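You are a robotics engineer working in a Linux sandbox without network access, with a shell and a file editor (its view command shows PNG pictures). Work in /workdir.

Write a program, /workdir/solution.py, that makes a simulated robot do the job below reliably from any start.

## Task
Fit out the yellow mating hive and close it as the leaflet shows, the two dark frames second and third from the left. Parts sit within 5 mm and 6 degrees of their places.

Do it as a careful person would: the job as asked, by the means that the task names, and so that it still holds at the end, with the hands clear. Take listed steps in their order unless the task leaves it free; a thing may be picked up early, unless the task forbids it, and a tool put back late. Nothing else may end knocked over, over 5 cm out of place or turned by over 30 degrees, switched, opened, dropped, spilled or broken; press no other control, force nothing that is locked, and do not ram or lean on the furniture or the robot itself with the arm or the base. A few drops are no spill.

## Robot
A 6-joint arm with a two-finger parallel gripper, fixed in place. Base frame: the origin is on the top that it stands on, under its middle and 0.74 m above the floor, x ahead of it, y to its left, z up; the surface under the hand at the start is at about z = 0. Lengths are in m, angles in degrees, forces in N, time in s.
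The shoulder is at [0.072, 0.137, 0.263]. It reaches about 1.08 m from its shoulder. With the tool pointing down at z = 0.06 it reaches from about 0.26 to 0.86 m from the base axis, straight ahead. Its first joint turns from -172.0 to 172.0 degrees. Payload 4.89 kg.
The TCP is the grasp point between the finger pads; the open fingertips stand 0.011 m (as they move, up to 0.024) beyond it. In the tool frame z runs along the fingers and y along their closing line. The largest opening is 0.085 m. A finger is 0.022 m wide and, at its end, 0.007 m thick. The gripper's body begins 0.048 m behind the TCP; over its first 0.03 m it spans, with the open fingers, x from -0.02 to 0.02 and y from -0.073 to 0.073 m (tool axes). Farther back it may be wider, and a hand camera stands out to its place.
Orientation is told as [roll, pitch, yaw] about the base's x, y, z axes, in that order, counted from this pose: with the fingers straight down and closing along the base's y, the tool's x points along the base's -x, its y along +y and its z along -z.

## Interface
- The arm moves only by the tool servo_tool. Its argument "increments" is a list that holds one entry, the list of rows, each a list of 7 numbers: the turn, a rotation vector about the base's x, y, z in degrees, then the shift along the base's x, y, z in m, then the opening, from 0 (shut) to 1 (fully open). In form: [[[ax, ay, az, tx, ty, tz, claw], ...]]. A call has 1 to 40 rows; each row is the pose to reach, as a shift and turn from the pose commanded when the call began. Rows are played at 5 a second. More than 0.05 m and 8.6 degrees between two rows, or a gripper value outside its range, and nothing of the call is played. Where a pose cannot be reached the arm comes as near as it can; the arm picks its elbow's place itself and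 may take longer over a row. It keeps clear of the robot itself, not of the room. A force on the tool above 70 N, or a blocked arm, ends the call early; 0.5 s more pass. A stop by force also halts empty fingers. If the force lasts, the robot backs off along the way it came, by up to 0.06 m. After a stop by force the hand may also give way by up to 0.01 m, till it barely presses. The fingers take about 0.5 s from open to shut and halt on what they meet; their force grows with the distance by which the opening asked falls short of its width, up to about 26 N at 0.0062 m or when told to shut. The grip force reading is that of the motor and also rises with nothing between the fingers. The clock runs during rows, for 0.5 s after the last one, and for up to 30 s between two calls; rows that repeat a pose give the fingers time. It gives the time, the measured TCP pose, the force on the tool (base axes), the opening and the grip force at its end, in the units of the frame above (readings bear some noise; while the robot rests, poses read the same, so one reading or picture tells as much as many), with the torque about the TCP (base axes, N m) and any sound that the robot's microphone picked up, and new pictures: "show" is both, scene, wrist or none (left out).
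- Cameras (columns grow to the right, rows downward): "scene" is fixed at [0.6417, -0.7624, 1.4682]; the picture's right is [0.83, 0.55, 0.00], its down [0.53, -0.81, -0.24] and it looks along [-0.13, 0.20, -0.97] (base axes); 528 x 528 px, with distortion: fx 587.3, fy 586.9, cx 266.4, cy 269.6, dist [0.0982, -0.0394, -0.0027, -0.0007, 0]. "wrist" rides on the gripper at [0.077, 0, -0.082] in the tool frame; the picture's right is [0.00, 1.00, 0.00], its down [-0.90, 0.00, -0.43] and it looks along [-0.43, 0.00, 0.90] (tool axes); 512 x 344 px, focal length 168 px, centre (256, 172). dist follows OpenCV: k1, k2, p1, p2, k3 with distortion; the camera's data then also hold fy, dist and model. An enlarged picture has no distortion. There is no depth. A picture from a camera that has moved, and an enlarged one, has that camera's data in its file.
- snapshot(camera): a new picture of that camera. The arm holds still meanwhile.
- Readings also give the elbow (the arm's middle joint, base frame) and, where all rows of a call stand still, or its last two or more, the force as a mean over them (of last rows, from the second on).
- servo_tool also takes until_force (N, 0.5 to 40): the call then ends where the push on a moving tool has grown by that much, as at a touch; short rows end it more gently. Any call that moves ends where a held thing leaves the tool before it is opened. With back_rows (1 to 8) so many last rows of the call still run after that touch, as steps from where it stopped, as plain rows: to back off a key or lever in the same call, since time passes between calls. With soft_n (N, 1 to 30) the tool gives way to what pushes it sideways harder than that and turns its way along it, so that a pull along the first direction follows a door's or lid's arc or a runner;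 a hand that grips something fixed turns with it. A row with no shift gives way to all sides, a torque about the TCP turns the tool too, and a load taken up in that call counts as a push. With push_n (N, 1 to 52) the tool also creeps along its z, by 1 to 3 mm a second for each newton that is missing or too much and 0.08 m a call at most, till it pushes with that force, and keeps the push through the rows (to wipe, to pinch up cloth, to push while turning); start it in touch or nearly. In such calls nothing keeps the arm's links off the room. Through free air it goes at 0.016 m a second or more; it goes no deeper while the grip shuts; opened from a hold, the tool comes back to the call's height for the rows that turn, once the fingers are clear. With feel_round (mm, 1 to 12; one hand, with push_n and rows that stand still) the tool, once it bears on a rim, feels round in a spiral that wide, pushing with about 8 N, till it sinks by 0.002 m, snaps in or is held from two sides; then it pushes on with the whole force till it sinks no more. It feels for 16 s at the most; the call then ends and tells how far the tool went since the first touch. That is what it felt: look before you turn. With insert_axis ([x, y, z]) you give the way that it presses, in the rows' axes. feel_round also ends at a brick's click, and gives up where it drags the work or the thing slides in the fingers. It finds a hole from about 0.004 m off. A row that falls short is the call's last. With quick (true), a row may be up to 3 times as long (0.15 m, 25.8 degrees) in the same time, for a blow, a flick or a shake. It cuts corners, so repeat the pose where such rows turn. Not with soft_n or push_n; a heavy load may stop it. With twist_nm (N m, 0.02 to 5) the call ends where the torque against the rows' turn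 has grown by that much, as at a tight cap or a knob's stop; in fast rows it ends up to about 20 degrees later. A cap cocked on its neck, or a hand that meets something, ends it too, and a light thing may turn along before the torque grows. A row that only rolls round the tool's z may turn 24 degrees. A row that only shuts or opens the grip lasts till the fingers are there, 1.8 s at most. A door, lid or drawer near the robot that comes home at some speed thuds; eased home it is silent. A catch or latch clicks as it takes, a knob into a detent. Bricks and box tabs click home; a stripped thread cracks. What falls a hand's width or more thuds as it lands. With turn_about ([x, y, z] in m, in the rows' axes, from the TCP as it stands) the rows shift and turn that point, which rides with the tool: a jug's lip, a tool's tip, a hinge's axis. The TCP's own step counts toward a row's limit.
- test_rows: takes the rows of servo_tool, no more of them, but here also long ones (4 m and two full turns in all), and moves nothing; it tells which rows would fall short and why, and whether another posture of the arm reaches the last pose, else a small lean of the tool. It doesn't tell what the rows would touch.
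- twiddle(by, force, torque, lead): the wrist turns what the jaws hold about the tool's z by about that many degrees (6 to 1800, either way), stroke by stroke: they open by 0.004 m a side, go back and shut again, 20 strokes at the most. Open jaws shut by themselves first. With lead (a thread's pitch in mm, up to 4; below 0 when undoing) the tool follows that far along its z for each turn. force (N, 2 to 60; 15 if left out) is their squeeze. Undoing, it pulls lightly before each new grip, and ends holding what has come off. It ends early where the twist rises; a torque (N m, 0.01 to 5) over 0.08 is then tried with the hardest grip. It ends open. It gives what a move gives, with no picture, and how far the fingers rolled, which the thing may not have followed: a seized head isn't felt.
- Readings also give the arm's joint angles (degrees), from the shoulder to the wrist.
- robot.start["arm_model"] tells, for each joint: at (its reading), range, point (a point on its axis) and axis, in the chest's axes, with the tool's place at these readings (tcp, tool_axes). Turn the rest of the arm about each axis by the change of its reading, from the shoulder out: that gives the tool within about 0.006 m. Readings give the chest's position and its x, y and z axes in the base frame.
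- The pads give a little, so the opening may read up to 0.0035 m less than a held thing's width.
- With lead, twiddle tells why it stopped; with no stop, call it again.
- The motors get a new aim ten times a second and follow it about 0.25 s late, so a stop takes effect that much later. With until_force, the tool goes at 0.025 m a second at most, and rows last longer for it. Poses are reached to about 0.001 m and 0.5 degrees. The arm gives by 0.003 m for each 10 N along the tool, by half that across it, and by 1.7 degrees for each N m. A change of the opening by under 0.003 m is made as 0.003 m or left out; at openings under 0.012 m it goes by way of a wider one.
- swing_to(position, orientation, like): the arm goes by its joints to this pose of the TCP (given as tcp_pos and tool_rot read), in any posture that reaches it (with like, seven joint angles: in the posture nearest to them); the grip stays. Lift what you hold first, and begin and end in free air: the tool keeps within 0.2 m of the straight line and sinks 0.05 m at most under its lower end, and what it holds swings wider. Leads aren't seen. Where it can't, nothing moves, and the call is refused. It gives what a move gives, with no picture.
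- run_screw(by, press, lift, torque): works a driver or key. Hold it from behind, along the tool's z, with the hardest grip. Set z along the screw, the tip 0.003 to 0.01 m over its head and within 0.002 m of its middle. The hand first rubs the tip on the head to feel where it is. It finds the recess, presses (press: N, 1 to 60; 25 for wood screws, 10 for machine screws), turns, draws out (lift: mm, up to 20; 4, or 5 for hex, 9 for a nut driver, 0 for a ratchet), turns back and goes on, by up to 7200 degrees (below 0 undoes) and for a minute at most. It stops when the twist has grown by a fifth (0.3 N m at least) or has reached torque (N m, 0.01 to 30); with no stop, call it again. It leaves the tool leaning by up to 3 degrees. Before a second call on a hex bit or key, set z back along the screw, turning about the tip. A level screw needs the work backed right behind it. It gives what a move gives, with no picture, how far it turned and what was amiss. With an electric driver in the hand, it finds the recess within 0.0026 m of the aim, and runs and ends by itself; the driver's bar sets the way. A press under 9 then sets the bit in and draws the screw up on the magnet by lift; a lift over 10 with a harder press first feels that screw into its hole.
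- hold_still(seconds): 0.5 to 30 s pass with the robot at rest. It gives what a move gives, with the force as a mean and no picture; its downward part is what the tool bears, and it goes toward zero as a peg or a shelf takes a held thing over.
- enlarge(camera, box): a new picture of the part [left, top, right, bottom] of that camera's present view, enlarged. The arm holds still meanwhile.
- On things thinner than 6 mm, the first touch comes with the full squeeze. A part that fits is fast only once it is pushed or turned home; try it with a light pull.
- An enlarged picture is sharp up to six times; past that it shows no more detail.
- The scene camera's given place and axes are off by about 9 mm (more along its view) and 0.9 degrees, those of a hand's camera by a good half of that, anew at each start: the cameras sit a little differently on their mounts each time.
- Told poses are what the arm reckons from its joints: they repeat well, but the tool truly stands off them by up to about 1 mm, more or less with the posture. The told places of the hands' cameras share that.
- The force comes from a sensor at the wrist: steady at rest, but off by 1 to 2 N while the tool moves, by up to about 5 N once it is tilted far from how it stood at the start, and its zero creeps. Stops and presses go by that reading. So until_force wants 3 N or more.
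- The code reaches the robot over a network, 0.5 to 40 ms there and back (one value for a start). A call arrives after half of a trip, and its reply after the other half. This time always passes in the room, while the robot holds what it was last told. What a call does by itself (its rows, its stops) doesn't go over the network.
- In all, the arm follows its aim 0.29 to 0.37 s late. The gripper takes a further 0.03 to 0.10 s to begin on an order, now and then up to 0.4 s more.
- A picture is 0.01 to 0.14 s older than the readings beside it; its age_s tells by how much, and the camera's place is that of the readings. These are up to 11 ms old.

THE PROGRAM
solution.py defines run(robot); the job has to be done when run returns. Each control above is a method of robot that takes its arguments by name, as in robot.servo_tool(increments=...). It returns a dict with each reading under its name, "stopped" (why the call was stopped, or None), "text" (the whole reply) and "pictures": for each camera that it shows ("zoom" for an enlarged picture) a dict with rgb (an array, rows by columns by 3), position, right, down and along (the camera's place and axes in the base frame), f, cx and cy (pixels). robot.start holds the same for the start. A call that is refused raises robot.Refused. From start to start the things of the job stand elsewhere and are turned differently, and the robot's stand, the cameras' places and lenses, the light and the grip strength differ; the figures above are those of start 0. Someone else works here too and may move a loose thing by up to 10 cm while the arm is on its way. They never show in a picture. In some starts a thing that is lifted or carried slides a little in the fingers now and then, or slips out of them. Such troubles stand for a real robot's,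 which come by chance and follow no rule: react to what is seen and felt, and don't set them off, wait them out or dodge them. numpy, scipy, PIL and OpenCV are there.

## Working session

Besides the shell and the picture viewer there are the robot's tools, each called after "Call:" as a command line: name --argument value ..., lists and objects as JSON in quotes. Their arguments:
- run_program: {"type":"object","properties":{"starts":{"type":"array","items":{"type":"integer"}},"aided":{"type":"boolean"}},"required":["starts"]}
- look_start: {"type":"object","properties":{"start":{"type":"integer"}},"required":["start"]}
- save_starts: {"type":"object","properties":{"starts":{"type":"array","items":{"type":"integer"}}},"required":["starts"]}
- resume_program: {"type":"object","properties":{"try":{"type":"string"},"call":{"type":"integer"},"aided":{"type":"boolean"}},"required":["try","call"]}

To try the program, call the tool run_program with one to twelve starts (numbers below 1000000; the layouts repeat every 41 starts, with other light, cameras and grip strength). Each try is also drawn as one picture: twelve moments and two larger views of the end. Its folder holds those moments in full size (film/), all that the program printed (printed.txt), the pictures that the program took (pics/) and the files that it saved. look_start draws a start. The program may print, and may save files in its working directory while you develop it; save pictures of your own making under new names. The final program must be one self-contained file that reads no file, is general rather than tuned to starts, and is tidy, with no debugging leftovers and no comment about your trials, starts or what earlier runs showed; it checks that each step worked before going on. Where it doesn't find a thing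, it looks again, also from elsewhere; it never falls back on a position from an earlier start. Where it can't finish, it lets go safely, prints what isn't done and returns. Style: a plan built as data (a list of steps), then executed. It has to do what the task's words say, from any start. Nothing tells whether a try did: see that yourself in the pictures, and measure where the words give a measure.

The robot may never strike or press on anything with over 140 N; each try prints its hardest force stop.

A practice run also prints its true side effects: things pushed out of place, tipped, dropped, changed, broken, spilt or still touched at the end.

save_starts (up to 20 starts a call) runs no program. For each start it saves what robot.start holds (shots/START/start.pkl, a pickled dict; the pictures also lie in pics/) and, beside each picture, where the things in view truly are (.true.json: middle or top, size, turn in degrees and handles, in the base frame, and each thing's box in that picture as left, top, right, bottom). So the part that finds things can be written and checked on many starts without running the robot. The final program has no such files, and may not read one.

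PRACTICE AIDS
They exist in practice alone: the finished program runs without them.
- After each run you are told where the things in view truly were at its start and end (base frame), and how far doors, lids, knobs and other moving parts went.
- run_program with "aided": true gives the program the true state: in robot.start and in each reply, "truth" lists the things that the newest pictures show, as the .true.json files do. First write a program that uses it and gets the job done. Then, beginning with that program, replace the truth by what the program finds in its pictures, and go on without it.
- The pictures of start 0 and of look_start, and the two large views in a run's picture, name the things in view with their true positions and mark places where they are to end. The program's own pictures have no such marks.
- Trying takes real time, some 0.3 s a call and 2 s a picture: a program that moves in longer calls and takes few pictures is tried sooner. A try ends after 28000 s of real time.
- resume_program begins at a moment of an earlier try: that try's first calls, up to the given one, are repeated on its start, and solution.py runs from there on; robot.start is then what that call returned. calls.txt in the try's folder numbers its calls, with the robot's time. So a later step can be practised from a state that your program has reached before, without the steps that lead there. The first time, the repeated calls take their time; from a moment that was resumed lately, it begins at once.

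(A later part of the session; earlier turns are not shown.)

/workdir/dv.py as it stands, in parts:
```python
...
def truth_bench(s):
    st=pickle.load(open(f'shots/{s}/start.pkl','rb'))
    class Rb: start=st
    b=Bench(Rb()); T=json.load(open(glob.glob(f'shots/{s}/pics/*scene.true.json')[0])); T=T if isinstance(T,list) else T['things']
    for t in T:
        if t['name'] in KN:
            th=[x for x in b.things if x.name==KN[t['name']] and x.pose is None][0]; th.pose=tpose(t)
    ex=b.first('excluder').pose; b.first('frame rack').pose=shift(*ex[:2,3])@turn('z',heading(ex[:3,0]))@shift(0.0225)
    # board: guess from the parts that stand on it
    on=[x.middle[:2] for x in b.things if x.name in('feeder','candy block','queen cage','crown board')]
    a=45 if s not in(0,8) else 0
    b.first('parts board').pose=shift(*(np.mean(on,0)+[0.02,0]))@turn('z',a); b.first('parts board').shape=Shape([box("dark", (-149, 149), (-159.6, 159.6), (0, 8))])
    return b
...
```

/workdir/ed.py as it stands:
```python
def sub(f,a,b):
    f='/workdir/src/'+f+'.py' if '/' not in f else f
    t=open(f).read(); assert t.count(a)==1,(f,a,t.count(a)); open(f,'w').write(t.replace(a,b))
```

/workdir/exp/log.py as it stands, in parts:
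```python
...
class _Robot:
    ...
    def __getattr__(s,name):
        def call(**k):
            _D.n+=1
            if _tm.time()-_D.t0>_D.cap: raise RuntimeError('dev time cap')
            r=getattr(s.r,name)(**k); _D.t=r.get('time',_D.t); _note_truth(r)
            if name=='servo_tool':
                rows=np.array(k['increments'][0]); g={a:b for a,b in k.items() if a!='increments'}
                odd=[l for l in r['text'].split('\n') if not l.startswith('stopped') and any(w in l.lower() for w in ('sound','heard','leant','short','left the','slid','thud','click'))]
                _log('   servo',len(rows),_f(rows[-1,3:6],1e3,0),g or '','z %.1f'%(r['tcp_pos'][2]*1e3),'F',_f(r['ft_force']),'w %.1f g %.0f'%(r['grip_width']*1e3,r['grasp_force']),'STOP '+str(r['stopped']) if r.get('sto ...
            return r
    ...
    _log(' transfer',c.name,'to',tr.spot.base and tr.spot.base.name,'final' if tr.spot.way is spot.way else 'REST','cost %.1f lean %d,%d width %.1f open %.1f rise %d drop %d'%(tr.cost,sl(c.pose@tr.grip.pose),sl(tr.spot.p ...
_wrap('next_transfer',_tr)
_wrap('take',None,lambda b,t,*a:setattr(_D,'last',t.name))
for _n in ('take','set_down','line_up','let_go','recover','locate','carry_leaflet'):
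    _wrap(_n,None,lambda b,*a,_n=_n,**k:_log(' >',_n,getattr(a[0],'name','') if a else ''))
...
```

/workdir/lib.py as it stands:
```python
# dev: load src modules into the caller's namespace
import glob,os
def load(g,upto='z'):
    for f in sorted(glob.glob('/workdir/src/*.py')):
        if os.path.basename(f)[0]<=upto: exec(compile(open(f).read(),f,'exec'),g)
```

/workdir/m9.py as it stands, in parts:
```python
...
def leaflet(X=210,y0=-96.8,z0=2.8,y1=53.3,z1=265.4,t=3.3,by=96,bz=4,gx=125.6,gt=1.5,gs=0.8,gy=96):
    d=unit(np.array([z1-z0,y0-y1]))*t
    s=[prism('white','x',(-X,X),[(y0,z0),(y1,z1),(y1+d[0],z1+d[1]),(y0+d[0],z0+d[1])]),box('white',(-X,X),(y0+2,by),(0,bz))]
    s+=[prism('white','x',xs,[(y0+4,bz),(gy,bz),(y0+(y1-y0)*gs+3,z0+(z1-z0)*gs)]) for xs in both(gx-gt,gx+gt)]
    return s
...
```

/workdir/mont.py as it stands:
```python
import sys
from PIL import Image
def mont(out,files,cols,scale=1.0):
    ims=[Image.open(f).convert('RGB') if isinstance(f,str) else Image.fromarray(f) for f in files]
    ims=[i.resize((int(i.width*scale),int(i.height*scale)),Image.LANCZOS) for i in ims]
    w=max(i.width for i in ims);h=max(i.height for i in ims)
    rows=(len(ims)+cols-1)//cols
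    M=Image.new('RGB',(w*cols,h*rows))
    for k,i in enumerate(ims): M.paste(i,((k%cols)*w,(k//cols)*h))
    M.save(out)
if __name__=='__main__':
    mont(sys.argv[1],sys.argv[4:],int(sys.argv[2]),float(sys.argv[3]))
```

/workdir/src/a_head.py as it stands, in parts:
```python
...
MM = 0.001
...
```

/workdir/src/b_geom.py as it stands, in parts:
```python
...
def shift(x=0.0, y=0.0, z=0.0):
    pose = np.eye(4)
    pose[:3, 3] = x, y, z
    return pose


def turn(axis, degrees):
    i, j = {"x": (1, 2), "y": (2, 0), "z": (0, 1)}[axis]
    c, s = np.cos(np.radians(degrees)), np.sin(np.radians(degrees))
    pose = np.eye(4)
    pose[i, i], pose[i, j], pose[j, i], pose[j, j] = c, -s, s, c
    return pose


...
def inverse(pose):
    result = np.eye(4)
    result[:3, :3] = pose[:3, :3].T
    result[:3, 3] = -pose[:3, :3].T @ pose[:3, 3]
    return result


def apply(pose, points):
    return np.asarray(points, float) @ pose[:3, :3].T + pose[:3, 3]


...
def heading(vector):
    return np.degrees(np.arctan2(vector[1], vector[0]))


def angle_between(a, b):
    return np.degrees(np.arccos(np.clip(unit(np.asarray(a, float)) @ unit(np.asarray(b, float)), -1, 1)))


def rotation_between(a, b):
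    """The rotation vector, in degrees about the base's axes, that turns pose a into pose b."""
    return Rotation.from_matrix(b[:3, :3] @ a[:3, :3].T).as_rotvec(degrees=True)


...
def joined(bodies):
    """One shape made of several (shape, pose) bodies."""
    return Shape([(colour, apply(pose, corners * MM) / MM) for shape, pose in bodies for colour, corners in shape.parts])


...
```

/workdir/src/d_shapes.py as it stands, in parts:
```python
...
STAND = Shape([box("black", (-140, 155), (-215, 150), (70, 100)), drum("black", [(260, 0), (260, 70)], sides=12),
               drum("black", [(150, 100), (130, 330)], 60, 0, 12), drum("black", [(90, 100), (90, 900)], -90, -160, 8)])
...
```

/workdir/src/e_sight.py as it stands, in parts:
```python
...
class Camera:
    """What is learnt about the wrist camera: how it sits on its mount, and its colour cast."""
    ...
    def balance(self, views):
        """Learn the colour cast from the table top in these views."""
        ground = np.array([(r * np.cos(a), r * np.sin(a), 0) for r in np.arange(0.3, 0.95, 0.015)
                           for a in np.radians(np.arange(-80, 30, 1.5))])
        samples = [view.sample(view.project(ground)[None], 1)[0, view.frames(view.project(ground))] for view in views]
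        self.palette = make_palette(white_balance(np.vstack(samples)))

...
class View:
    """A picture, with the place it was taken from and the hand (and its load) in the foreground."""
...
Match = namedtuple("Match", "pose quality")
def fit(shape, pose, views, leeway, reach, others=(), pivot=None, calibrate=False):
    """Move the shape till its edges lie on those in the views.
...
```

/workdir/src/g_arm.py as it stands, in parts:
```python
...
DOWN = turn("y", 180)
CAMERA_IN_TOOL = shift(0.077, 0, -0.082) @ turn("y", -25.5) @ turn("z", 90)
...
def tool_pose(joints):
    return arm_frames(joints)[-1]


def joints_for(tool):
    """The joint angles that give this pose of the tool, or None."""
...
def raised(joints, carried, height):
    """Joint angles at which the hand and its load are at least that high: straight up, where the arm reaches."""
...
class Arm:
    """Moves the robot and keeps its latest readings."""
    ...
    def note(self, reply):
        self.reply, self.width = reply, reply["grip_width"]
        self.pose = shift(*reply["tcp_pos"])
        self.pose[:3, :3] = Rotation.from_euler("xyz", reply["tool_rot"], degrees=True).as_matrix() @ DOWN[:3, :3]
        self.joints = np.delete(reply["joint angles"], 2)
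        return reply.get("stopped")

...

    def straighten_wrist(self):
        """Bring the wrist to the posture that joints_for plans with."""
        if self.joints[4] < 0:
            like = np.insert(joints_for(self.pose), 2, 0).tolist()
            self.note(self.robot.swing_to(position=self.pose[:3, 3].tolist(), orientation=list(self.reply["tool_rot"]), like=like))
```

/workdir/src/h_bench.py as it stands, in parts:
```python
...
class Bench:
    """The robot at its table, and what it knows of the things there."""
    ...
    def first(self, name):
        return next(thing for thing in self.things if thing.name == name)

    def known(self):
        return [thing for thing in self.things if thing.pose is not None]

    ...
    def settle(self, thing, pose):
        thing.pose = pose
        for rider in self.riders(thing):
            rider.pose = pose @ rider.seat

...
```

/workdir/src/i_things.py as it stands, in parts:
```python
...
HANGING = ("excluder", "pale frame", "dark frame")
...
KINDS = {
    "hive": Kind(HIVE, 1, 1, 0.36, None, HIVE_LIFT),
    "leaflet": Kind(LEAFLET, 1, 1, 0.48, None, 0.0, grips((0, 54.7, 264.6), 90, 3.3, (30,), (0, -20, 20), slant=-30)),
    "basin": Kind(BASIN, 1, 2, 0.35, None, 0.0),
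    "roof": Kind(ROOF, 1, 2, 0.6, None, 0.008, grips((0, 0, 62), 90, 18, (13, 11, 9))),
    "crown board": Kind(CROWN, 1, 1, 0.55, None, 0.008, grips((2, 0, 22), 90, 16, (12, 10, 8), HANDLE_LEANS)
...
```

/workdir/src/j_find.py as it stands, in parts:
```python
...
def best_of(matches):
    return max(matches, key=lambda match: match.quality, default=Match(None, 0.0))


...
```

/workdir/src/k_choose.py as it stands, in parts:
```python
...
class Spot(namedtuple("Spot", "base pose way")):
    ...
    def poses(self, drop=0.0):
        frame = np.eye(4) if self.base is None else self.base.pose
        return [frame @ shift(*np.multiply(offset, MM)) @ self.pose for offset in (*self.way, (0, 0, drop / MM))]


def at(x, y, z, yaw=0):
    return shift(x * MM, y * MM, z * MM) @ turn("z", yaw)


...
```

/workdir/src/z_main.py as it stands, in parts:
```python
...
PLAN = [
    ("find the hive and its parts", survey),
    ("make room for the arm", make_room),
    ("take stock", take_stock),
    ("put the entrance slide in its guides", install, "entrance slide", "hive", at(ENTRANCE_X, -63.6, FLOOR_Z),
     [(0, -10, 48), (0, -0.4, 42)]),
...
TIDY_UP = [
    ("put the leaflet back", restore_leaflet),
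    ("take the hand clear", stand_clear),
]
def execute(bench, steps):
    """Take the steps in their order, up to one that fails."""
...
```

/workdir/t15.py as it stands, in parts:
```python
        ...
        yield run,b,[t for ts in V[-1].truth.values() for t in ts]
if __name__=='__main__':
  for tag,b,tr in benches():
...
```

Call:
run_program --starts '[0,18,13,1]' --aided true

```text
start 0: the program ran to its end; ended at 28 s after 17 calls; force stops 0; side effects: none; picture: runs/016_start0/film.png
truly, at the start (base frame, m): mating hive body middle [0.46, -0.33, 0.059], turned 0.0 degrees; pale wax frame middle [0.035, -0.322, 0.06], turned -5.0 degrees; dark comb frame middle [0.215, -0.337, 0.06], turned -5.0 degrees; dark comb frame middle [0.08, -0.326, 0.06], turned -5.0 degrees; pale wax frame middle [0.17, -0.334, 0.06], turned -5.0 degrees; pale wax frame middle [0.26, -0.341, 0.06], turned -5.0 degrees; bee candy block middle [0.842, -0.551, 0.053], turned 50.0 degrees; bee candy block middle [0.85, -0.267, 0.053], turned 89.0 degrees; entrance slide middle [0.859, -0.48, 0.014], turned 33.0 degrees; hive feeder middle [0.665, -0.348, 0.056], turned -157.0 degrees; queen excluder middle [0.125, -0.33, 0.057], turned -5.0 degrees; crown board middle [0.643, -0.524, 0.019], turned -161.0 degrees; queen cage middle [0.745, -0.295, 0.037], turned 34.0 degrees; feed hole cork middle [0.915, -0.357, 0.019], turned 179.0 degrees; hive roof middle [0.132, -0.506, 0.039], turned -5.0 degrees; mating hive leaflet middle [0.421, 0.024, 0.133], turned -12.0 degrees
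truly, at the end (base frame, m): mating hive body middle [0.46, -0.33, 0.059], turned 0.0 degrees; pale wax frame middle [0.035, -0.322, 0.06], turned -5.0 degrees; dark comb frame middle [0.215, -0.337, 0.06], turned -5.0 degrees; dark comb frame middle [0.08, -0.326, 0.06], turned -5.0 degrees; pale wax frame middle [0.17, -0.334, 0.06], turned -5.0 degrees; pale wax frame middle [0.26, -0.341, 0.06], turned -5.0 degrees; bee candy block middle [0.842, -0.551, 0.053], turned 50.0 degrees; bee candy block middle [0.85, -0.267, 0.053], turned 89.0 degrees; entrance slide middle [0.859, -0.48, 0.014], turned 33.0 degrees; hive feeder middle [0.665, -0.348, 0.056], turned -157.0 degrees; queen excluder middle [0.125, -0.33, 0.057], turned -5.0 degrees; crown board middle [0.643, -0.524, 0.019], turned -161.0 degrees; queen cage middle [0.745, -0.295, 0.037], turned 34.0 degrees; feed hole cork middle [0.915, -0.357, 0.019], turned 179.0 degrees; hive roof middle [0.132, -0.506, 0.039], turned -5.0 degrees
^^^^^^^^^^
  File "solution.py", line 1699, in new
    t=_tm.time(); r=old(*a,**k)
                    ~~~^^^^^^^^
  File "solution.py", line 1088, in locate
    views = bench.look_at(thing.corners(0.015), count + extra, subject)
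  File "solution.py", line 906, in look_at
    if any(self.travel(joints) for joints in itertools.islice(free, 12)):
       ~~~^^^^^^^^^^^^^^^^^^^^^^^^^^^^^^^^^^^^^^^^^^^^^^^^^^^^^^^^^^^^^^
  File "solution.py", line 906, in <genexpr>
    if any(self.travel(joints) for joints in itertools.islice(free, 12)):
           ~~~~~~~~~~~^^^^^^^^
  File "solution.py", line 845, in travel
    steps = Room(self.bodies()).route(self.arm.joints, joints, self.carried())
  File "solution.py", line 732, in route
    for height in (0.0,) * short + (0.125, 0.15, 0.19, 0.24, 0.31)]
                  ~~~~~~~^~~~~~~
TypeError: can't multiply sequence by non-int of type 'numpy.bool'

calls 17 pics 8 robot s 28 real s 137

start 18: the program ran to its end; ended at 27 s after 17 calls; force stops 0; side effects: none; picture: runs/016_start18/film.png
truly, at the start (base frame, m): mating hive body middle [0.605, -0.1, 0.059], turned -85.0 degrees; pale wax frame middle [0.206, -0.329, 0.06], turned 44.0 degrees; dark comb frame middle [0.336, -0.204, 0.06], turned 44.0 degrees; dark comb frame middle [0.239, -0.298, 0.06], turned 44.0 degrees; pale wax frame middle [0.304, -0.235, 0.06], turned 44.0 degrees; pale wax frame middle [0.369, -0.173, 0.06], turned 44.0 degrees; bee candy block middle [0.771, 0.107, 0.053], turned -135.0 degrees; bee candy block middle [0.735, 0.192, 0.053], turned 94.0 degrees; entrance slide middle [0.786, 0.294, 0.014], turned 57.0 degrees; hive feeder middle [0.696, 0.093, 0.056], turned -119.0 degrees; queen excluder middle [0.271, -0.267, 0.057], turned 44.0 degrees; crown board middle [0.879, 0.076, 0.019], turned 45.0 degrees; queen cage middle [0.813, 0.231, 0.037], turned 160.0 degrees; feed hole cork middle [0.603, 0.249, 0.011], turned -3.0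 degrees; hive roof middle [0.382, -0.403, 0.039], turned 53.0 degrees; mating hive leaflet middle [0.271, 0.237, 0.133], turned 56.0 degrees
truly, at the end (base frame, m): mating hive body middle [0.605, -0.1, 0.059], turned -85.0 degrees; pale wax frame middle [0.206, -0.329, 0.06], turned 44.0 degrees; dark comb frame middle [0.336, -0.204, 0.06], turned 44.0 degrees; dark comb frame middle [0.239, -0.298, 0.06], turned 44.0 degrees; pale wax frame middle [0.304, -0.235, 0.06], turned 44.0 degrees; pale wax frame middle [0.369, -0.173, 0.06], turned 44.0 degrees; bee candy block middle [0.771, 0.107, 0.053], turned -135.0 degrees; bee candy block middle [0.735, 0.192, 0.053], turned 94.0 degrees; entrance slide middle [0.786, 0.294, 0.014], turned 57.0 degrees; hive feeder middle [0.696, 0.093, 0.056], turned -119.0 degrees; queen excluder middle [0.271, -0.267, 0.057], turned 44.0 degrees; crown board middle [0.879, 0.076, 0.019], turned 45.0 degrees; queen cage middle [0.813, 0.231, 0.037], turned 160.0 degrees; feed hole cork middle [0.603, 0.249, 0.011], turned -3.0 degrees; hive roof middle [0.382, -0.403, 0.039], turned 53.0 degrees; mating hive leaflet middle [0.271, 0.237, 0.133], turned 56.0 degrees
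^^^^^^^^^^
  File "solution.py", line 1699, in new
    t=_tm.time(); r=old(*a,**k)
                    ~~~^^^^^^^^
  File "solution.py", line 1088, in locate
    views = bench.look_at(thing.corners(0.015), count + extra, subject)
  File "solution.py", line 906, in look_at
    if any(self.travel(joints) for joints in itertools.islice(free, 12)):
       ~~~^^^^^^^^^^^^^^^^^^^^^^^^^^^^^^^^^^^^^^^^^^^^^^^^^^^^^^^^^^^^^^
  File "solution.py", line 906, in <genexpr>
    if any(self.travel(joints) for joints in itertools.islice(free, 12)):
           ~~~~~~~~~~~^^^^^^^^
  File "solution.py", line 845, in travel
    steps = Room(self.bodies()).route(self.arm.joints, joints, self.carried())
  File "solution.py", line 732, in route
    for height in (0.0,) * short + (0.125, 0.15, 0.19, 0.24, 0.31)]
                  ~~~~~~~^~~~~~~
TypeError: can't multiply sequence by non-int of type 'numpy.bool'

calls 17 pics 8 robot s 27 real s 134

start 13: the program ran to its end; ended at 27 s after 17 calls; force stops 0; side effects: none; picture: runs/016_start13/film.png
truly, at the start (base frame, m): mating hive body middle [0.691, -0.029, 0.059], turned 137.0 degrees; pale wax frame middle [0.278, -0.258, 0.06], turned 46.0 degrees; dark comb frame middle [0.402, -0.128, 0.06], turned 46.0 degrees; dark comb frame middle [0.309, -0.226, 0.06], turned 46.0 degrees; pale wax frame middle [0.371, -0.161, 0.06], turned 46.0 degrees; pale wax frame middle [0.433, -0.096, 0.06], turned 46.0 degrees; bee candy block middle [0.767, 0.273, 0.053], turned 45.0 degrees; bee candy block middle [0.714, 0.263, 0.053], turned 35.0 degrees; entrance slide middle [0.86, 0.283, 0.014], turned -45.0 degrees; hive feeder middle [0.787, 0.166, 0.056], turned -144.0 degrees; queen excluder middle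 [0.34, -0.193, 0.057], turned 46.0 degrees; crown board middle [0.998, 0.199, 0.019], turned 35.0 degrees; queen cage middle [0.831, 0.231, 0.037], turned 88.0 degrees; feed hole cork middle [0.882, 0.405, 0.019], turned 90.0 degrees; hive roof middle [0.547, -0.247, 0.039], turned 55.0 degrees; frame board middle [0.42, -0.239, 0.049], turned 46.0 degrees
truly, at the end (base frame, m): mating hive body middle [0.691, -0.029, 0.059], turned 137.0 degrees; pale wax frame middle [0.278, -0.258, 0.06], turned 46.0 degrees; dark comb frame middle [0.402, -0.128, 0.06], turned 46.0 degrees; dark comb frame middle [0.309, -0.226, 0.06], turned 46.0 degrees; pale wax frame middle [0.371, -0.161, 0.06], turned 46.0 degrees; pale wax frame middle [0.433, -0.096, 0.06], turned 46.0 degrees; bee candy block middle [0.767, 0.273, 0.053], turned 45.0 degrees; bee candy block middle [0.714, 0.263, 0.053], turned 35.0 degrees; entrance slide middle [0.86, 0.283, 0.014], turned -45.0 degrees; hive feeder middle [0.787, 0.166, 0.056], turned -144.0 degrees; queen excluder middle [0.34, -0.193, 0.057], turned 46.0 degrees; crown board middle [0.998, 0.199, 0.019], turned 35.0 degrees; queen cage middle [0.831, 0.231, 0.037], turned 88.0 degrees; feed hole cork middle [0.882, 0.405, 0.019], turned 90.0 degrees; hive roof middle [0.547, -0.247, 0.039], turned 55.0 degrees
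^^^^^^^^^^
  File "solution.py", line 1699, in new
    t=_tm.time(); r=old(*a,**k)
                    ~~~^^^^^^^^
  File "solution.py", line 1088, in locate
    views = bench.look_at(thing.corners(0.015), count + extra, subject)
  File "solution.py", line 906, in look_at
    if any(self.travel(joints) for joints in itertools.islice(free, 12)):
       ~~~^^^^^^^^^^^^^^^^^^^^^^^^^^^^^^^^^^^^^^^^^^^^^^^^^^^^^^^^^^^^^^
  File "solution.py", line 906, in <genexpr>
    if any(self.travel(joints) for joints in itertools.islice(free, 12)):
           ~~~~~~~~~~~^^^^^^^^
  File "solution.py", line 845, in travel
    steps = Room(self.bodies()).route(self.arm.joints, joints, self.carried())
  File "solution.py", line 732, in route
    for height in (0.0,) * short + (0.125, 0.15, 0.19, 0.24, 0.31)]
                  ~~~~~~~^~~~~~~
TypeError: can't multiply sequence by non-int of type 'numpy.bool'

calls 17 pics 8 robot s 27 real s 131

start 1: the program ran to its end; ended at 28 s after 18 calls; force stops 0; side effects: none; picture: runs/016_start1/film.png
truly, at the start (base frame, m): mating hive body middle [0.592, -0.002, 0.059], turned -82.0 degrees; pale wax frame middle [0.251, -0.289, 0.06], turned 47.0 degrees; dark comb frame middle [0.374, -0.158, 0.06], turned 47.0 degrees; dark comb frame middle [0.282, -0.256, 0.06], turned 47.0 degrees; pale wax frame middle [0.343, -0.191, 0.06], turned 47.0 degrees; pale wax frame middle [0.405, -0.126, 0.06], turned 47.0 degrees; bee candy block middle [0.814, 0.178, 0.053], turned 145.0 degrees; bee candy block middle [0.784, 0.087, 0.053], turned -168.0 degrees; entrance slide middle [0.864, 0.203, 0.017], turned -115.0 degrees; hive feeder middle [0.734, 0.164, 0.056], turned 47.0 degrees; queen excluder middle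 [0.313, -0.224, 0.057], turned 47.0 degrees; crown board middle [0.943, 0.118, 0.019], turned 47.0 degrees; queen cage middle [0.803, 0.33, 0.037], turned 139.0 degrees; feed hole cork middle [0.661, 0.255, 0.011], turned -138.0 degrees; hive roof middle [0.413, -0.393, 0.039], turned -142.0 degrees; mating hive leaflet middle [0.295, 0.257, 0.133], turned 49.0 degrees
truly, at the end (base frame, m): mating hive body middle [0.592, -0.002, 0.059], turned -82.0 degrees; pale wax frame middle [0.251, -0.289, 0.06], turned 47.0 degrees; dark comb frame middle [0.374, -0.158, 0.06], turned 47.0 degrees; dark comb frame middle [0.282, -0.256, 0.06], turned 47.0 degrees; pale wax frame middle [0.343, -0.191, 0.06], turned 47.0 degrees; pale wax frame middle [0.405, -0.126, 0.06], turned 47.0 degrees; bee candy block middle [0.814, 0.178, 0.053], turned 145.0 degrees; bee candy block middle [0.784, 0.087, 0.053], turned -168.0 degrees; entrance slide middle [0.864, 0.203, 0.017], turned -115.0 degrees; hive feeder middle [0.734, 0.164, 0.056], turned 47.0 degrees; queen excluder middle [0.313, -0.224, 0.057], turned 47.0 degrees; crown board middle [0.943, 0.118, 0.019], turned 47.0 degrees; queen cage middle [0.803, 0.33, 0.037], turned 139.0 degrees; feed hole cork middle [0.661, 0.255, 0.011], turned -138.0 degrees; hive roof middle [0.413, -0.393, 0.039], turned -142.0 degrees; mating hive leaflet middle [0.31, 0.256, 0.133], turned 50.0 degrees
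^^^^^^^^^^
  File "solution.py", line 1699, in new
    t=_tm.time(); r=old(*a,**k)
                    ~~~^^^^^^^^
  File "solution.py", line 1088, in locate
    views = bench.look_at(thing.corners(0.015), count + extra, subject)
  File "solution.py", line 906, in look_at
    if any(self.travel(joints) for joints in itertools.islice(free, 12)):
       ~~~^^^^^^^^^^^^^^^^^^^^^^^^^^^^^^^^^^^^^^^^^^^^^^^^^^^^^^^^^^^^^^
  File "solution.py", line 906, in <genexpr>
    if any(self.travel(joints) for joints in itertools.islice(free, 12)):
           ~~~~~~~~~~~^^^^^^^^
  File "solution.py", line 845, in travel
    steps = Room(self.bodies()).route(self.arm.joints, joints, self.carried())
  File "solution.py", line 732, in route
    for height in (0.0,) * short + (0.125, 0.15, 0.19, 0.24, 0.31)]
                  ~~~~~~~^~~~~~~
TypeError: can't multiply sequence by non-int of type 'numpy.bool'

calls 18 pics 8 robot s 28 real s 136
```

```bash
cd /workdir; python - <<'E'
from ed import sub
sub('g_arm','''        ways = [[start, raised(start, carried, height), raised(goal, carried, height), goal]
                for height in (0.0,) * short + (0.125, 0.15, 0.19, 0.24, 0.31)]''','''        ways = [[start, raised(start, carried, height), raised(goal, carried, height), goal]
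                for height in (0.0, 0.125, 0.15, 0.19, 0.24, 0.31) if height or short]''')
E
cat runs/016_start1/log.txt | cut -c1-150 | grep -v ' pic '; head -c 1500 runs/016_start1/calls.txt; python - <<'E'
import pickle,numpy as np
st=pickle.load(open('/workdir/shots/1/start.pkl','rb')); print(st['joint angles'],st['tcp_pos'],st['tool_rot'],st['elbow'])
L,S=pickle.load(open('/workdir/runs/016_start1/log.pkl','rb')); print([l['state']['joints'].round() for l in L[:3]])
for s in range(27): print(s,pickle.load(open(f'/workdir/shots/{s}/start.pkl','rb'))['joint angles'][5],end='; ')
E
```

```text
   0     0     0 STEP 0 find the hive and its parts
   1     2     2    servo 9 [-119 -62 93]  z 473.4 F [0.0 0.4 -0.1] w 85.3 g 0 
   3    11     9    servo 8 [-59 -10 151]  z 624.1 F [-0.4 0.0 -0.1] w 85.3 g 0 
   5    13    11    servo 8 [121 -21 11]  z 636.2 F [-0.7 -0.4 1.7] w 85.3 g 0 
   7    16    14    servo 9 [-19 -84 17]  z 653.4 F [-1.4 -0.7 1.1] w 85.3 g 0 
   9    18    17    servo 7 [-61 -16 0]  z 653.3 F [-1.3 -0.9 1.4] w 85.3 g 0 
  11    20    20    servo 8 [119 54 -126]  z 527.3 F [-3.0 -1.4 1.2] w 85.3 g 0 
  13    22    23    servo 7 [81 0 0]  z 527.9 F [-2.6 -1.1 1.7] w 85.3 g 0 
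  15    25    26    servo 8 [18 92 -42]  z 485.3 F [-1.1 -0.8 1.6] w 85.3 g 0 
  17    28    30    servo 12 [-139 36 0]  z 485.8 F [-0.7 -0.4 -0.6] w 85.3 g 0 
  18    28    30  MOVED leaflet [15 -1 0] yaw 49.0 50.0 tilt 0 since 0
  18    28    33  calibrate [-3.8 -1.0 1.3] [0.14 -0.25 0.55] 
  18    28    55  recognise hive [0, 1, 2, 3, 4, 5, 6, 7] True q [0.96 0.97 0.97 0.84] [591 5 59] err[-0.6 7.2 0.4] dyaw 0.7 tilt 0.7/0.0 22s
  18    28    56  calibrate [-3.3 -1.6 1.5] [-0.23 -0.46 0.68] err[0.3 3.7 0.9] dyaw 0.5 tilt 0.7/0.0
  18    28    72  recognise leaflet [0, 1, 2, 3, 4, 5, 6, 7] True q [0.57 0.96 0.95 0.95] [310 257 133] err[-0.4 1.3 -0.4] dyaw 0.5 tilt 0.2/0.0 15s
  18    28    78  recognise basin [0, 1, 2, 3, 4, 5, 6, 7] True q [0.90 0.96 0.49 0.46] [587 612 49]  6s
  18    28    84  recognise roof [0, 1, 2, 3, 4, 5, 6, 7] True q [0.75 0.75 0.18 0.17] [414 -394 34] err[1.2 -0.5 -4.8] dyaw -0.1 tilt 0.6/0.0 6s
  18    28    90  recognise crown board [0, 1, 2, 3, 4, 5, 6, 7] True q [1.04 1.02 0.65 0.31] [946 121 18] err[2.7 3.4 -1.0] dyaw -0.8 tilt 1.5/0.0 6s
  18    28    94  recognise parts board [0, 1, 2, 3, 4, 5, 6, 7] True q [0.89 0.90 0.89 0.71] [872 188 27]  5s
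  18    28    96  recognise feeder [0, 1, 2, 3, 4, 5, 6, 7] True q [0.84 0.85 0.85 0.84] [733 168 57] err[-1.0 3.9 0.7] dyaw 0.3 tilt 2.3/0.0 2s
  18    28   100  recognise candy block [0, 1, 2, 3, 4, 5, 6, 7] True q [1.34 1.35 1.23 1.22] [813 182 54] err[-0.7 4.2 0.6] dyaw 1.2 tilt 0.8/0.0 4s
  18    28   105  recognise candy block [0, 1, 2, 3, 4, 5, 6, 7] True q [1.30 1.35 1.23 1.22] [783 90 51] err[-0.5 2.9 -1.6] dyaw 3.0 tilt 0.9/0.0 4s
  18    28   110  recognise queen cage [0, 1, 2, 3, 4, 5, 6, 7] True q [1.04 1.04 0.60 0.58] [802 333 37] err[-0.8 3.2 0.4] dyaw 0.0 tilt 1.6/0.0 6s
  18    28   125  recognise entrance slide [0, 1, 2, 3, 4, 5, 6, 7] True q [1.15 1.16 1.04 1.02] [863 206 17] err[-0.9 3.4 -0.1] dyaw 0.1 tilt 58.4/59
  18    28   130  recognise cork [0, 1, 2, 3, 4, 5, 6, 7] True q [0.87 0.88 0.28 0.27] [660 259 14] err[-0.8 3.8 2.6] dyaw 0.0 tilt 2.6/0.0 5s
  18    28   132  recognise excluder [0, 1, 2, 3, 4, 5, 6, 7] True q [0.68 0.69 0.26 0.15] [312 -224 55] err[-1.0 -0.1 -1.5] dyaw -2.1 tilt 2.7/0.0 2s
  18    28   136 STEP 1 make room for the arm
  18    28   136  > locate leaflet
1 2.5 s servo_tool
2 8.6 s swing_to
3 10.9 s servo_tool
4 10.9 s snapshot
5 13.2 s servo_tool
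6 13.2 s snapshot
7 15.7 s servo_tool
8 15.7 s snapshot
9 17.8 s servo_tool
10 17.8 s snapshot
11 20.1 s servo_tool
12 20.1 s snapshot
13 22.2 s servo_tool
14 22.2 s snapshot
15 24.6 s servo_tool
16 24.6 s snapshot
17 27.7 s servo_tool
18 27.7 s snapshot
[27.7, 38.1, 0.0, 48.3, 266.5, -90.1, -152.4] [0.4881, 0.3758, 0.3799] [0.0, -0.1, 0.1] [0.2889, 0.128, 0.597]
[array([28., -6., 66., 52., 86., 27.]), array([ 28.,  -8.,  74.,  82., 103.,  41.]), array([ 28.,  -7.,  70.,  65., 120.,  87.])]
0 90.0; 1 -90.1; 2 90.0; 3 90.0; 4 90.0; 5 90.1; 6 90.0; 7 90.0; 8 90.0; 9 90.0; 10 90.0; 11 90.0; 12 90.0; 13 90.0; 14 90.0; 15 90.0; 16 90.0; 17 90.0; 18 90.0; 19 90.1; 20 90.0; 21 90.0; 22 90.0; 23 90.0; 24 90.0; 25 90.0; 26 90.0; 
```

View /workdir/runs/016_start1/film.png

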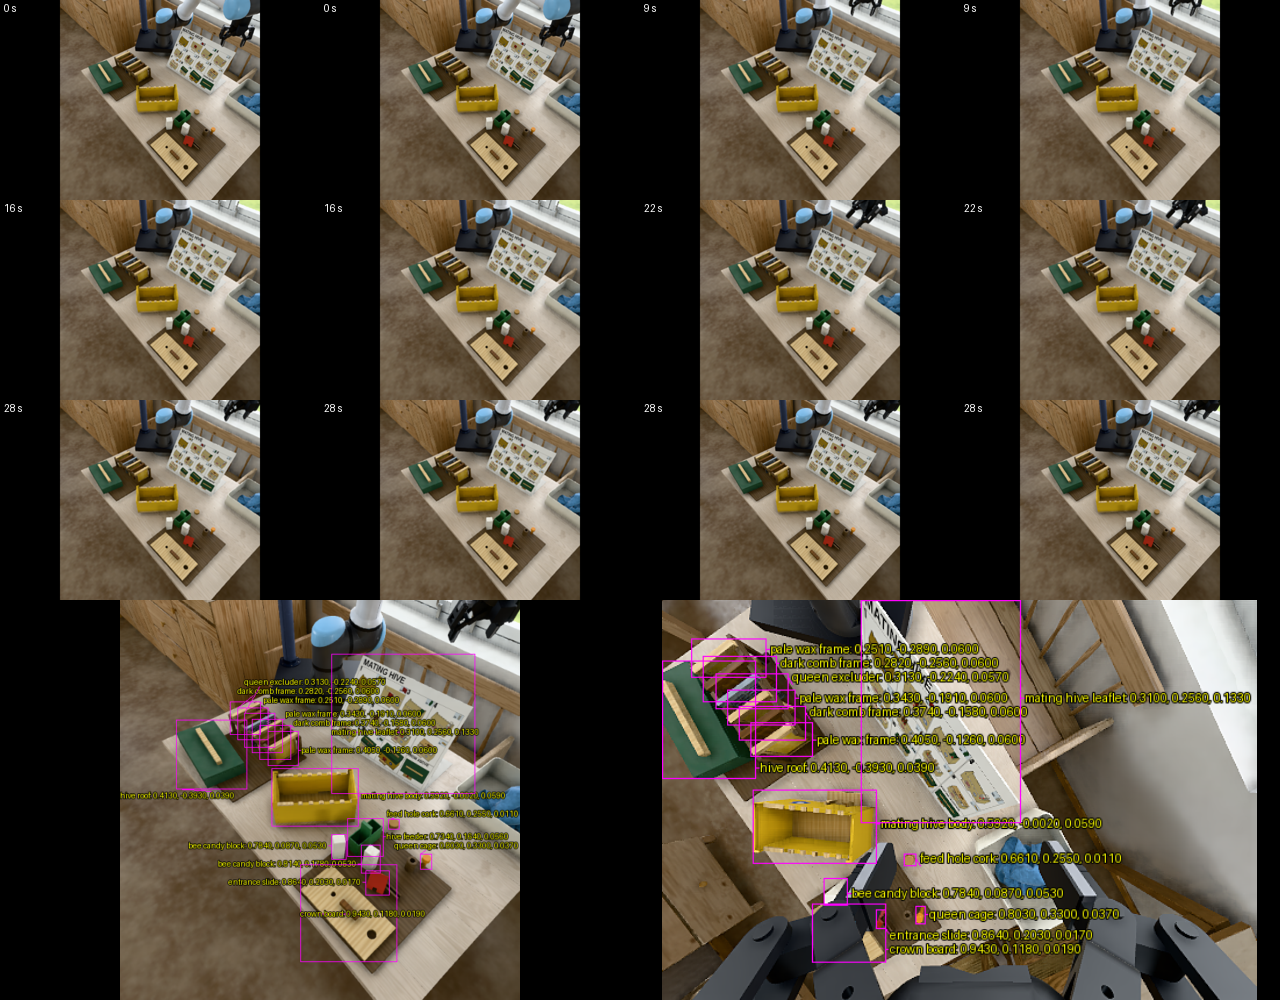

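```bash
cd /workdir; python - <<'E'
import pickle,numpy as np
L,S=pickle.load(open('/workdir/runs/016_start1/log.pkl','rb'))
for l in L: print(l['state']['n'],l['state']['joints'].round(),[(t['n'],t['centre'],t['yaw']) for t in l['truth']['leaflet']])
E
ls runs/016_start1/film
```

```text
4 [28. -6. 66. 52. 86. 27.] [(0, [0.295, 0.257, 0.133], 49.0)]
6 [ 28.  -8.  74.  82. 103.  41.] [(0, [0.295, 0.257, 0.133], 49.0)]
8 [ 28.  -7.  70.  65. 120.  87.] [(0, [0.295, 0.257, 0.133], 49.0)]
10 [ 28.  -4.  63.  44. 116. 121.] [(0, [0.295, 0.257, 0.133], 49.0)]
12 [ 28.  15.  62.  47. 118. 140.] [(0, [0.295, 0.257, 0.133], 49.0)]
14 [ 28.  13.  69.  71. 129. 106.] [(0, [0.295, 0.257, 0.133], 49.0)]
16 [ 28.  12.  74.  93. 109.  72.] [(0, [0.295, 0.257, 0.133], 49.0)]
18 [28. 14. 66. 60. 86. 12.] [(18, [0.31, 0.256, 0.133], 50.0)]
00_0s.png
01_0s.png
02_9s.png
03_9s.png
04_16s.png
05_16s.png
06_22s.png
07_22s.png
08_28s.png
09_28s.png
10_28s.png
11_28s.png
```

```bash
cd /workdir; python - <<'E'
import cv2,glob,numpy as np
F=sorted(glob.glob('runs/016_start1/film/*.png')); I=[cv2.imread(f) for f in F]; print(I[0].shape)
h,w=I[0].shape[:2]
r=lambda im: cv2.cvtColor(im[int(.25*h):int(.45*h),int(.6*w):int(.8*w)],cv2.COLOR_BGR2GRAY).astype(np.float32)
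print([np.round(cv2.phaseCorrelate(r(I[0]),r(im))[0],1) for im in I])
cv2.imwrite('tmp/a.png',np.hstack([cv2.resize(I[k][:h//2,w//3:],None,fx=1.5,fy=1.5) for k in (0,2,11)]))
E
```

```text
(400, 640, 3)
[array([0., 0.]), array([0., 0.]), array([0.6, 2.6]), array([0.6, 2.6]), array([0.6, 2.6]), array([0.6, 2.6]), array([0.6, 2.6]), array([0.6, 2.6]), array([0.6, 2.6]), array([0.6, 2.6]), array([0.6, 2.6]), array([0.6, 2.6])]
```

```bash
cd /workdir; python - <<'E'
t=open('src/g_arm.py').read()
t=t[:t.index('    def straighten_wrist')]+'''    def straighten_wrist(self):
        """Bring the wrist to the posture that joints_for plans with, in short swings that leave the base alone."""
        if self.joints[4] > 0:
            return
        for joints in np.linspace(self.joints, joints_for(self.pose), 6)[1:]:
            pose = tool_pose(joints)
            orientation = Rotation.from_matrix((pose @ DOWN)[:3, :3]).as_euler("xyz", degrees=True)
            self.note(self.robot.swing_to(position=pose[:3, 3].tolist(), orientation=orientation.tolist(),
                                          like=np.insert(joints, 2, 0).tolist()))
'''
open('src/g_arm.py','w').write(t)
E
cat > mock.py <<'E'
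# mock.py N...: the whole program on a kinematic stand-in, with sight replaced by the truth
from dv import *
import dv
G=dv.__dict__
KNOWN={10:(302,313,46),13:(316,329,43),15:(287,359,41),24:(300,397,45),4:(310,320,44),22:(295,265,45)}
class Mock:
    class Refused(Exception): pass
    def __init__(s,st): s.start=st; s.q=np.delete(st['joint angles'],2); s.T=Arm(s).pose; s.w=0.085; s.t=0; s.hold=0; s.n=0; s.pics=0; s.top=0; s.bench=None
    def reply(s):
        return {'tcp_pos':s.T[:3,3].copy(),'tool_rot':Rotation.from_matrix((s.T@DOWN)[:3,:3]).as_euler('xyz',degrees=True),'grip_width':s.w,'joint angles':np.insert(s.q,2,0),'stopped':None,'ft_force':np.zeros(3),'torque':np.zeros(3)}
    def servo_tool(s,increments,**g):
        R=np.array(increments[0]); assert 1<=len(R)<=40; T0=s.T; s.n+=1
        for r in R:
            T=T0.copy(); T[:3,:3]=Rotation.from_rotvec(r[:3],degrees=True).as_matrix()@T0[:3,:3]; T[:3,3]+=r[3:6]
            assert np.linalg.norm((T-s.T)[:3,3])<=0.05 and np.linalg.norm(rotation_between(s.T,T))<=8.6,'row too long'
            q=joints_for(T)
            if q is None: print('[unreachable row]',end='')
            elif s.q[4]>0:
                if np.abs(q-s.q).max()>25: print('[jump %.0f]'%np.abs(q-s.q).max(),end='')
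                s.q=q
            s.T=T; s.t+=0.2
            b=s.bench
            if b and b.load: s.top=max(s.top,apply(T@b.load_pose,b.load.shape.corners)[:,2].min())
        s.w=max(R[-1,6]*0.085,s.hold if R[-1,6]==0 else 0); s.t+=0.5
        return s.reply()
    def swing_to(s,position,orientation,like): s.q=np.delete(like,2); s.T=tool_pose(s.q); return s.reply()
    def snapshot(s,**k):
        E=s.T@CAMERA_IN_TOOL; s.pics+=1; p=dict(rgb=np.zeros((344,512,3),np.uint8),f=168,cx=256,cy=172,position=E[:3,3],right=E[:3,0],down=E[:3,1],along=E[:3,2])
        return dict(pictures=dict(wrist=p,zoom=p))
    enlarge=snapshot
O={k:G[k] for k in('take','let_go','next_transfer','carry_leaflet')}
def play(s,change=None,steps=None):
    tb=truth_bench(s); rb=Mock(pickle.load(open(f'shots/{s}/start.pkl','rb'))); b=rb.bench=Bench(rb); t0=time.time()
    if tb.leaflet.pose is None: tb.leaflet.pose=at(*KNOWN[s][:2],0,KNOWN[s][2])
    rack=tb.first('frame rack'); ex=tb.first('excluder').pose; H=[t.middle for t in tb.known() if t.name in HANGING]
    rack.pose=shift(*np.mean(H,0)[:2])@turn('z',heading(ex[:3,0]))
    if apply(inverse(rack.pose),tb.first('roof').middle)[1]>0: rack.pose=rack.pose@turn('z',180)
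    if s not in(0,8): tb.first('basin').pose=tb.leaflet.pose@shift(0.405,0.0)
    TR={t:u.pose for t,u in zip(b.things,tb.things)}; tray=b.first('parts board'); tray.shape=tb.first('parts board').shape
    if change: change(b,TR)
    def rec(bench,thing,views,*a,**k):
        if TR[thing] is None or not views: return False
        bench.settle(thing,TR[thing]); return True
    def take(bench,thing,tr): rb.hold=tr.grip.width; rb.top=0; O['take'](bench,thing,tr)
    def let_go(bench):
        th=bench.load; O['let_go'](bench); TR[th]=th.pose
        if rb.top>0.2: print('[high %.0f]'%(rb.top*1e3),end='')
    def nt(bench,thing,spot):
        t=time.time(); c,tr=O['next_transfer'](bench,thing,spot); sl=lambda T:angle_between(T[:3,2],(0,0,-1))
        if tr.cost>3 or tr.spot.way is not spot.way or time.time()-t>8: print('%s%s %.1f(%d,%d,o%d%s)%s'%(c.name[:3],'' if tr.spot.way is spot.way else '*' if tr.spot.base else '#',tr.cost,sl(c.pose@tr.grip.pose),sl(tr.spot.poses()[-1]@tr.grip.pose),(tr.opening-tr.grip.width)*500+.5,',d%d'%(tr.drop*1e3) if tr.drop else '','%.0fs'%(time.time()-t) if time.time()-t>8 else ''),end=' ',flush=True)
        return c,tr
    def cl(bench,target):
        rb.hold=0.003; T=bench.leaflet.pose; TR[bench.leaflet]=target; d=inverse(T)@target; print('L(%.0f,%.0f,%.0f)'%(*d[:2,3]*1e3,heading(d[:3,0])),end=' '); O['carry_leaflet'](bench,target)
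    G.update(recognise=rec,take=take,let_go=let_go,next_transfer=nt,carry_leaflet=cl,study_load=lambda *a:0,calibrate=lambda *a:0,find_rack=lambda bench,v:rec(bench,bench.first('frame rack'),[1]),
             judge=lambda bench,thing,pose,*a:Match(TR[thing],1.0))
    Camera.balance=lambda *a:0
    print(s,end=': ',flush=True)
    ok=execute(b,PLAN if steps is None else steps(b,TR)); ok2=execute(b,TIDY_UP)
    print('OK' if ok and ok2 else 'FAIL','robot %.0fs calls %d pics %d cpu %.0fs'%(rb.t,rb.n,rb.pics,time.time()-t0),flush=True)
if __name__=='__main__':
    for s in map(int,sys.argv[1:]): play(s)
E
export OMP_NUM_THREADS=1 OPENBLAS_NUM_THREADS=1; (timeout 550 python mock.py 0 1 2 3 > tmp/m1.txt 2>&1 & timeout 550 python mock.py 18 13 8 20 > tmp/m2.txt 2>&1; wait); cut -c1-400 tmp/m1.txt tmp/m2.txt | tail -40
```

```text
0: L(0,0,-12) ent* 6.2(5,59,o12,d9) can 4.7(0,0,o12,d15) can 6.9(0,0,o7,d15) can 6.9(0,0,o7,d15) can 6.9(0,0,o7,d15) can 6.9(0,0,o7,d15) can 6.9(0,0,o7,d15) can 6.9(0,0,o7,d15) can 6.9(0,0,o7,d15) Stopped: the candy block does not stay in its place. Not done: put a candy block in the feeder's front half; put a candy block in the feeder's back half; hang the excluder beside the feeder; hang a dark 
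L(0,0,12) FAIL robot 648s calls 208 pics 109 cpu 22s
1: L(10,40,-28) ent# 1.3(15,18,o12)9s ent* 2.5(25,30,o12) can 4.6(0,0,o12,d15) can 6.9(0,0,o7,d15) can 6.9(0,0,o7,d15) can 6.9(0,0,o7,d15) can 6.9(0,0,o7,d15) can 6.9(0,0,o7,d15) can 6.9(0,0,o7,d15) can 6.9(0,0,o7,d15) Stopped: the candy block does not stay in its place. Not done: put a candy block in the feeder's front half; put a candy block in the feeder's back half; hang the excluder beside th
L(10,-40,28) FAIL robot 694s calls 228 pics 114 cpu 38s
2: L(0,0,-28) ent 4.6(2,0,o4,d15) can 4.6(0,0,o12,d15) can 6.9(0,0,o7,d15) can 6.9(0,0,o7,d15) can 6.9(0,0,o7,d15) can 6.9(0,0,o7,d15) can 6.9(0,0,o7,d15) can 6.9(0,0,o7,d15) can 6.9(0,0,o7,d15) Stopped: the candy block does not stay in its place. Not done: put a candy block in the feeder's front half; put a candy block in the feeder's back half; hang the excluder beside the feeder; hang a dark fr
L(0,0,28) FAIL robot 637s calls 209 pics 112 cpu 26s
3: L(0,0,-24) ent* 2.8(31,14,o12) can 4.6(0,0,o12,d15) can 6.9(0,0,o7,d15) can 6.9(0,0,o7,d15) can 6.9(0,0,o7,d15) can 6.9(0,0,o7,d15) can 6.9(0,0,o7,d15) can 6.9(0,0,o7,d15) can 6.9(0,0,o7,d15) Stopped: the candy block does not stay in its place. Not done: put a candy block in the feeder's front half; put a candy block in the feeder's back half; hang the excluder beside the feeder; hang a dark fr
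L(0,0,24) FAIL robot 665s calls 218 pics 109 cpu 29s
18: L(0,0,-0) L(0,0,-0) L(0,0,-0) Stopped: the roof was not found. Not done: take stock; put the entrance slide in its guides; stand the feeder at the right end; put a candy block in the feeder's front half; put a candy block in the feeder's back half; hang the excluder beside the feeder; hang a dark frame second from the left; hang a dark frame third from the left; hang a pale frame first from th
FAIL robot 190s calls 68 pics 33 cpu 22s
13: L(0,0,-8) ent* 2.7(8,45,o12,d2) can 5.0(0,0,o7,d15) can 6.9(0,0,o7,d15) can 6.9(0,0,o7,d15) can 6.9(0,0,o7,d15) can 6.9(0,0,o7,d15) can 6.9(0,0,o7,d15) can 6.9(0,0,o7,d15) can 6.9(0,0,o7,d15) Stopped: the candy block does not stay in its place. Not done: put a candy block in the feeder's front half; put a candy block in the feeder's back half; hang the excluder beside the feeder; hang a dark f
FAIL robot 608s calls 197 pics 105 cpu 25s
8: L(0,0,-24) ent* 2.3(1,29,o12) can 4.6(0,0,o12,d15) can 6.9(0,0,o7,d15) can 6.9(0,0,o7,d15) can 6.9(0,0,o7,d15) can 6.9(0,0,o7,d15) can 6.9(0,0,o7,d15) can 6.9(0,0,o7,d15) can 6.9(0,0,o7,d15) Stopped: the candy block does not stay in its place. Not done: put a candy block in the feeder's front half; put a candy block in the feeder's back half; hang the excluder beside the feeder; hang a dark fra
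L(0,0,24) FAIL robot 649s calls 208 pics 109 cpu 27s
20: L(20,-30,-16) L(0,0,-0) L(0,0,-0) Trying again: no way was found to take the entrance slide.
Trying again: no way was found to take the entrance slide.
Trying again: no way was found to take the entrance slide.
Trying again: no way was found to take the entrance slide.
Trying again: no way was found to take the entrance slide.
Trying again: no way was found to take the entrance slide.
Trying again: no way was found to take the entrance slide.
Trying again: no way was found to take the entrance slide.
Stopped: no way was found to take the entrance slide. Not done: put the entrance slide in its guides; stand the feeder at the right end; put a candy block in the feeder's front half; put a candy block in the feeder's back half; hang the excluder beside the feeder; hang a dark frame second from the left; hang a dark frame third from the left; hang a pale frame first from the left; hang a pale frame
L(-27,23,16) FAIL robot 320s calls 111 pics 70 cpu 57s
```

```bash
cd /workdir; cat > t17.py <<'E'
# furnishings of the saved starts, from their scene pictures
from dv import *
out={}
for s in range(27):
    st=pickle.load(open(f'shots/{s}/start.pkl','rb')); p=dict(st['pictures']['scene']); j=json.load(open(f'shots/{s}/pics/000_scene.json'))
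    K=np.array([[p['f'],0,p['cx']],[0,p.get('fy',p['f']),p['cy']],[0,0,1]]); 
    if p.get('dist') is not None: p['rgb']=cv2.undistort(p['rgb'],K,np.array(p['dist'],float),None,np.array([[p['f'],0,p['cx']],[0,p['f'],p['cy']],[0,0,1]]))
    cam=Camera(p); v=View(p,cam,[(STAND,np.eye(4))]); cam.balance([v]); tb=truth_bench(s)
    cam.certainty=np.diag(np.array([9*MM]*3+[0.016]*3)**-2.)
    for reach in (0.025,0.008):
        sh=joined([(t.shape,t.pose) for t in tb.known() if t.name in('hive','roof','crown board','feeder','candy block')]); fit(sh,np.eye(4),[v],[.05]*6,reach,calibrate=True)
    r={}; a=0 if s in(0,8) else 45
    tb.first('parts board').pose=None; tb.first('frame rack').pose=None
    for name,c,span in (('basin',(0.9,0.06) if a==0 else (0.585,0.62),0.08),('parts board',(0.775,-0.42) if a==0 else (0.85,0.2),0.1),('leaflet',(0.3,0.32),0.1)):
        th=tb.first(name); th.shape=KINDS[name].shape
        if th.pose is not None: continue
        G=[shift(c[0]+dx,c[1]+dy)@turn('z',a+f) for dx in(-.05,-.02,0.01,.04) for dy in (-.06,-.03,0,.03,.06) for f in ((0,180) if name=='parts board' else (0,))]
        m=best_of([judge(tb,th,g,[v],0.02) for g in G]); th.pose=r[name]=m.pose
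        print(s if name=='basin' else '',name[:5],'%.2f'%m.quality,np.round(m.pose[:2,3]*1e3),round(heading(m.pose[:3,0])),end=' ')
    print(flush=True); out[s]=r
pickle.dump(out,open('tmp/furn.pkl','wb'))
E
time python t17.py
```

```text
0 basin 1.07 [898.  55.] -1  parts 1.50 [ 774. -421.] 0 
1 basin 1.04 [604. 600.] 45  parts 1.20 [873. 185.] 47 
2 basin 0.96 [629. 640.] 44  parts 1.51 [881. 215.] 45 
3 basin 0.91 [541. 547.] 46  parts 1.52 [810. 144.] 45 
4 basin 0.71 [591. 596.] 47  parts 1.45 [851. 174.] 45  leafl 0.40 [327. 287.] 37 
5 basin 0.96 [597. 675.] 45  parts 1.50 [850. 268.] 48 
6 basin 0.78 [597. 605.] 45  parts 1.49 [845. 180.] 45 
7 basin 0.93 [596. 673.] 44  parts 1.55 [845. 251.] 45 
8 basin 0.92 [891.  55.] -1  parts 1.41 [ 774. -421.] 0 
9 basin 0.93 [544. 553.] 40  parts 1.40 [775. 111.] 45 
10 basin 0.75 [591. 598.] 48  parts 1.51 [845. 180.] 45  leafl 0.43 [300. 313.] 46 
11 basin 0.86 [595. 604.] 44  parts 1.70 [844. 180.] 45 
12 basin 0.81 [595. 603.] 45  parts 1.59 [826. 183.] 40 
13 basin 1.06 [632. 638.] 45  parts 1.41 [881. 215.] 45  leafl 1.16 [316. 328.] 43 
14 basin 0.71 [583. 594.] 43  parts 1.10 [845. 180.] 45 
15 basin 1.02 [596. 675.] 45  parts 1.42 [845. 251.] 45  leafl 1.21 [287. 357.] 41 
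16 basin 1.00 [597. 674.] 44  parts 1.37 [853. 245.] 46 
17 basin 0.78 [554. 566.] 48  parts 1.38 [810. 145.] 45 
18 basin 0.72 [558. 571.] 48  parts 1.47 [809. 145.] 45 
19 basin 0.91 [555. 563.] 45  parts 1.51 [809. 145.] 45 
20 basin 1.00 [595. 606.] 44  parts 1.61 [854. 172.] 43 
21 basin 0.82 [589. 598.] 44  parts 1.43 [845. 180.] 45 
22 basin 0.85 [565. 570.] 46  parts 1.48 [812. 155.] 42  leafl 1.05 [293. 262.] 52 
23 basin 0.68 [603. 602.] 46  parts 1.22 [846. 173.] 44 
24 basin 0.97 [596. 676.] 44  parts 1.45 [828. 243.] 39  leafl 1.05 [300. 395.] 46 
25 basin 0.93 [593. 600.] 44  parts 1.61 [844. 180.] 45 
26 basin 0.51 [583. 615.] 39  parts 1.53 [870. 184.] 44 
real	1m39.065s
user	2m6.746s
sys	0m0.719s
```

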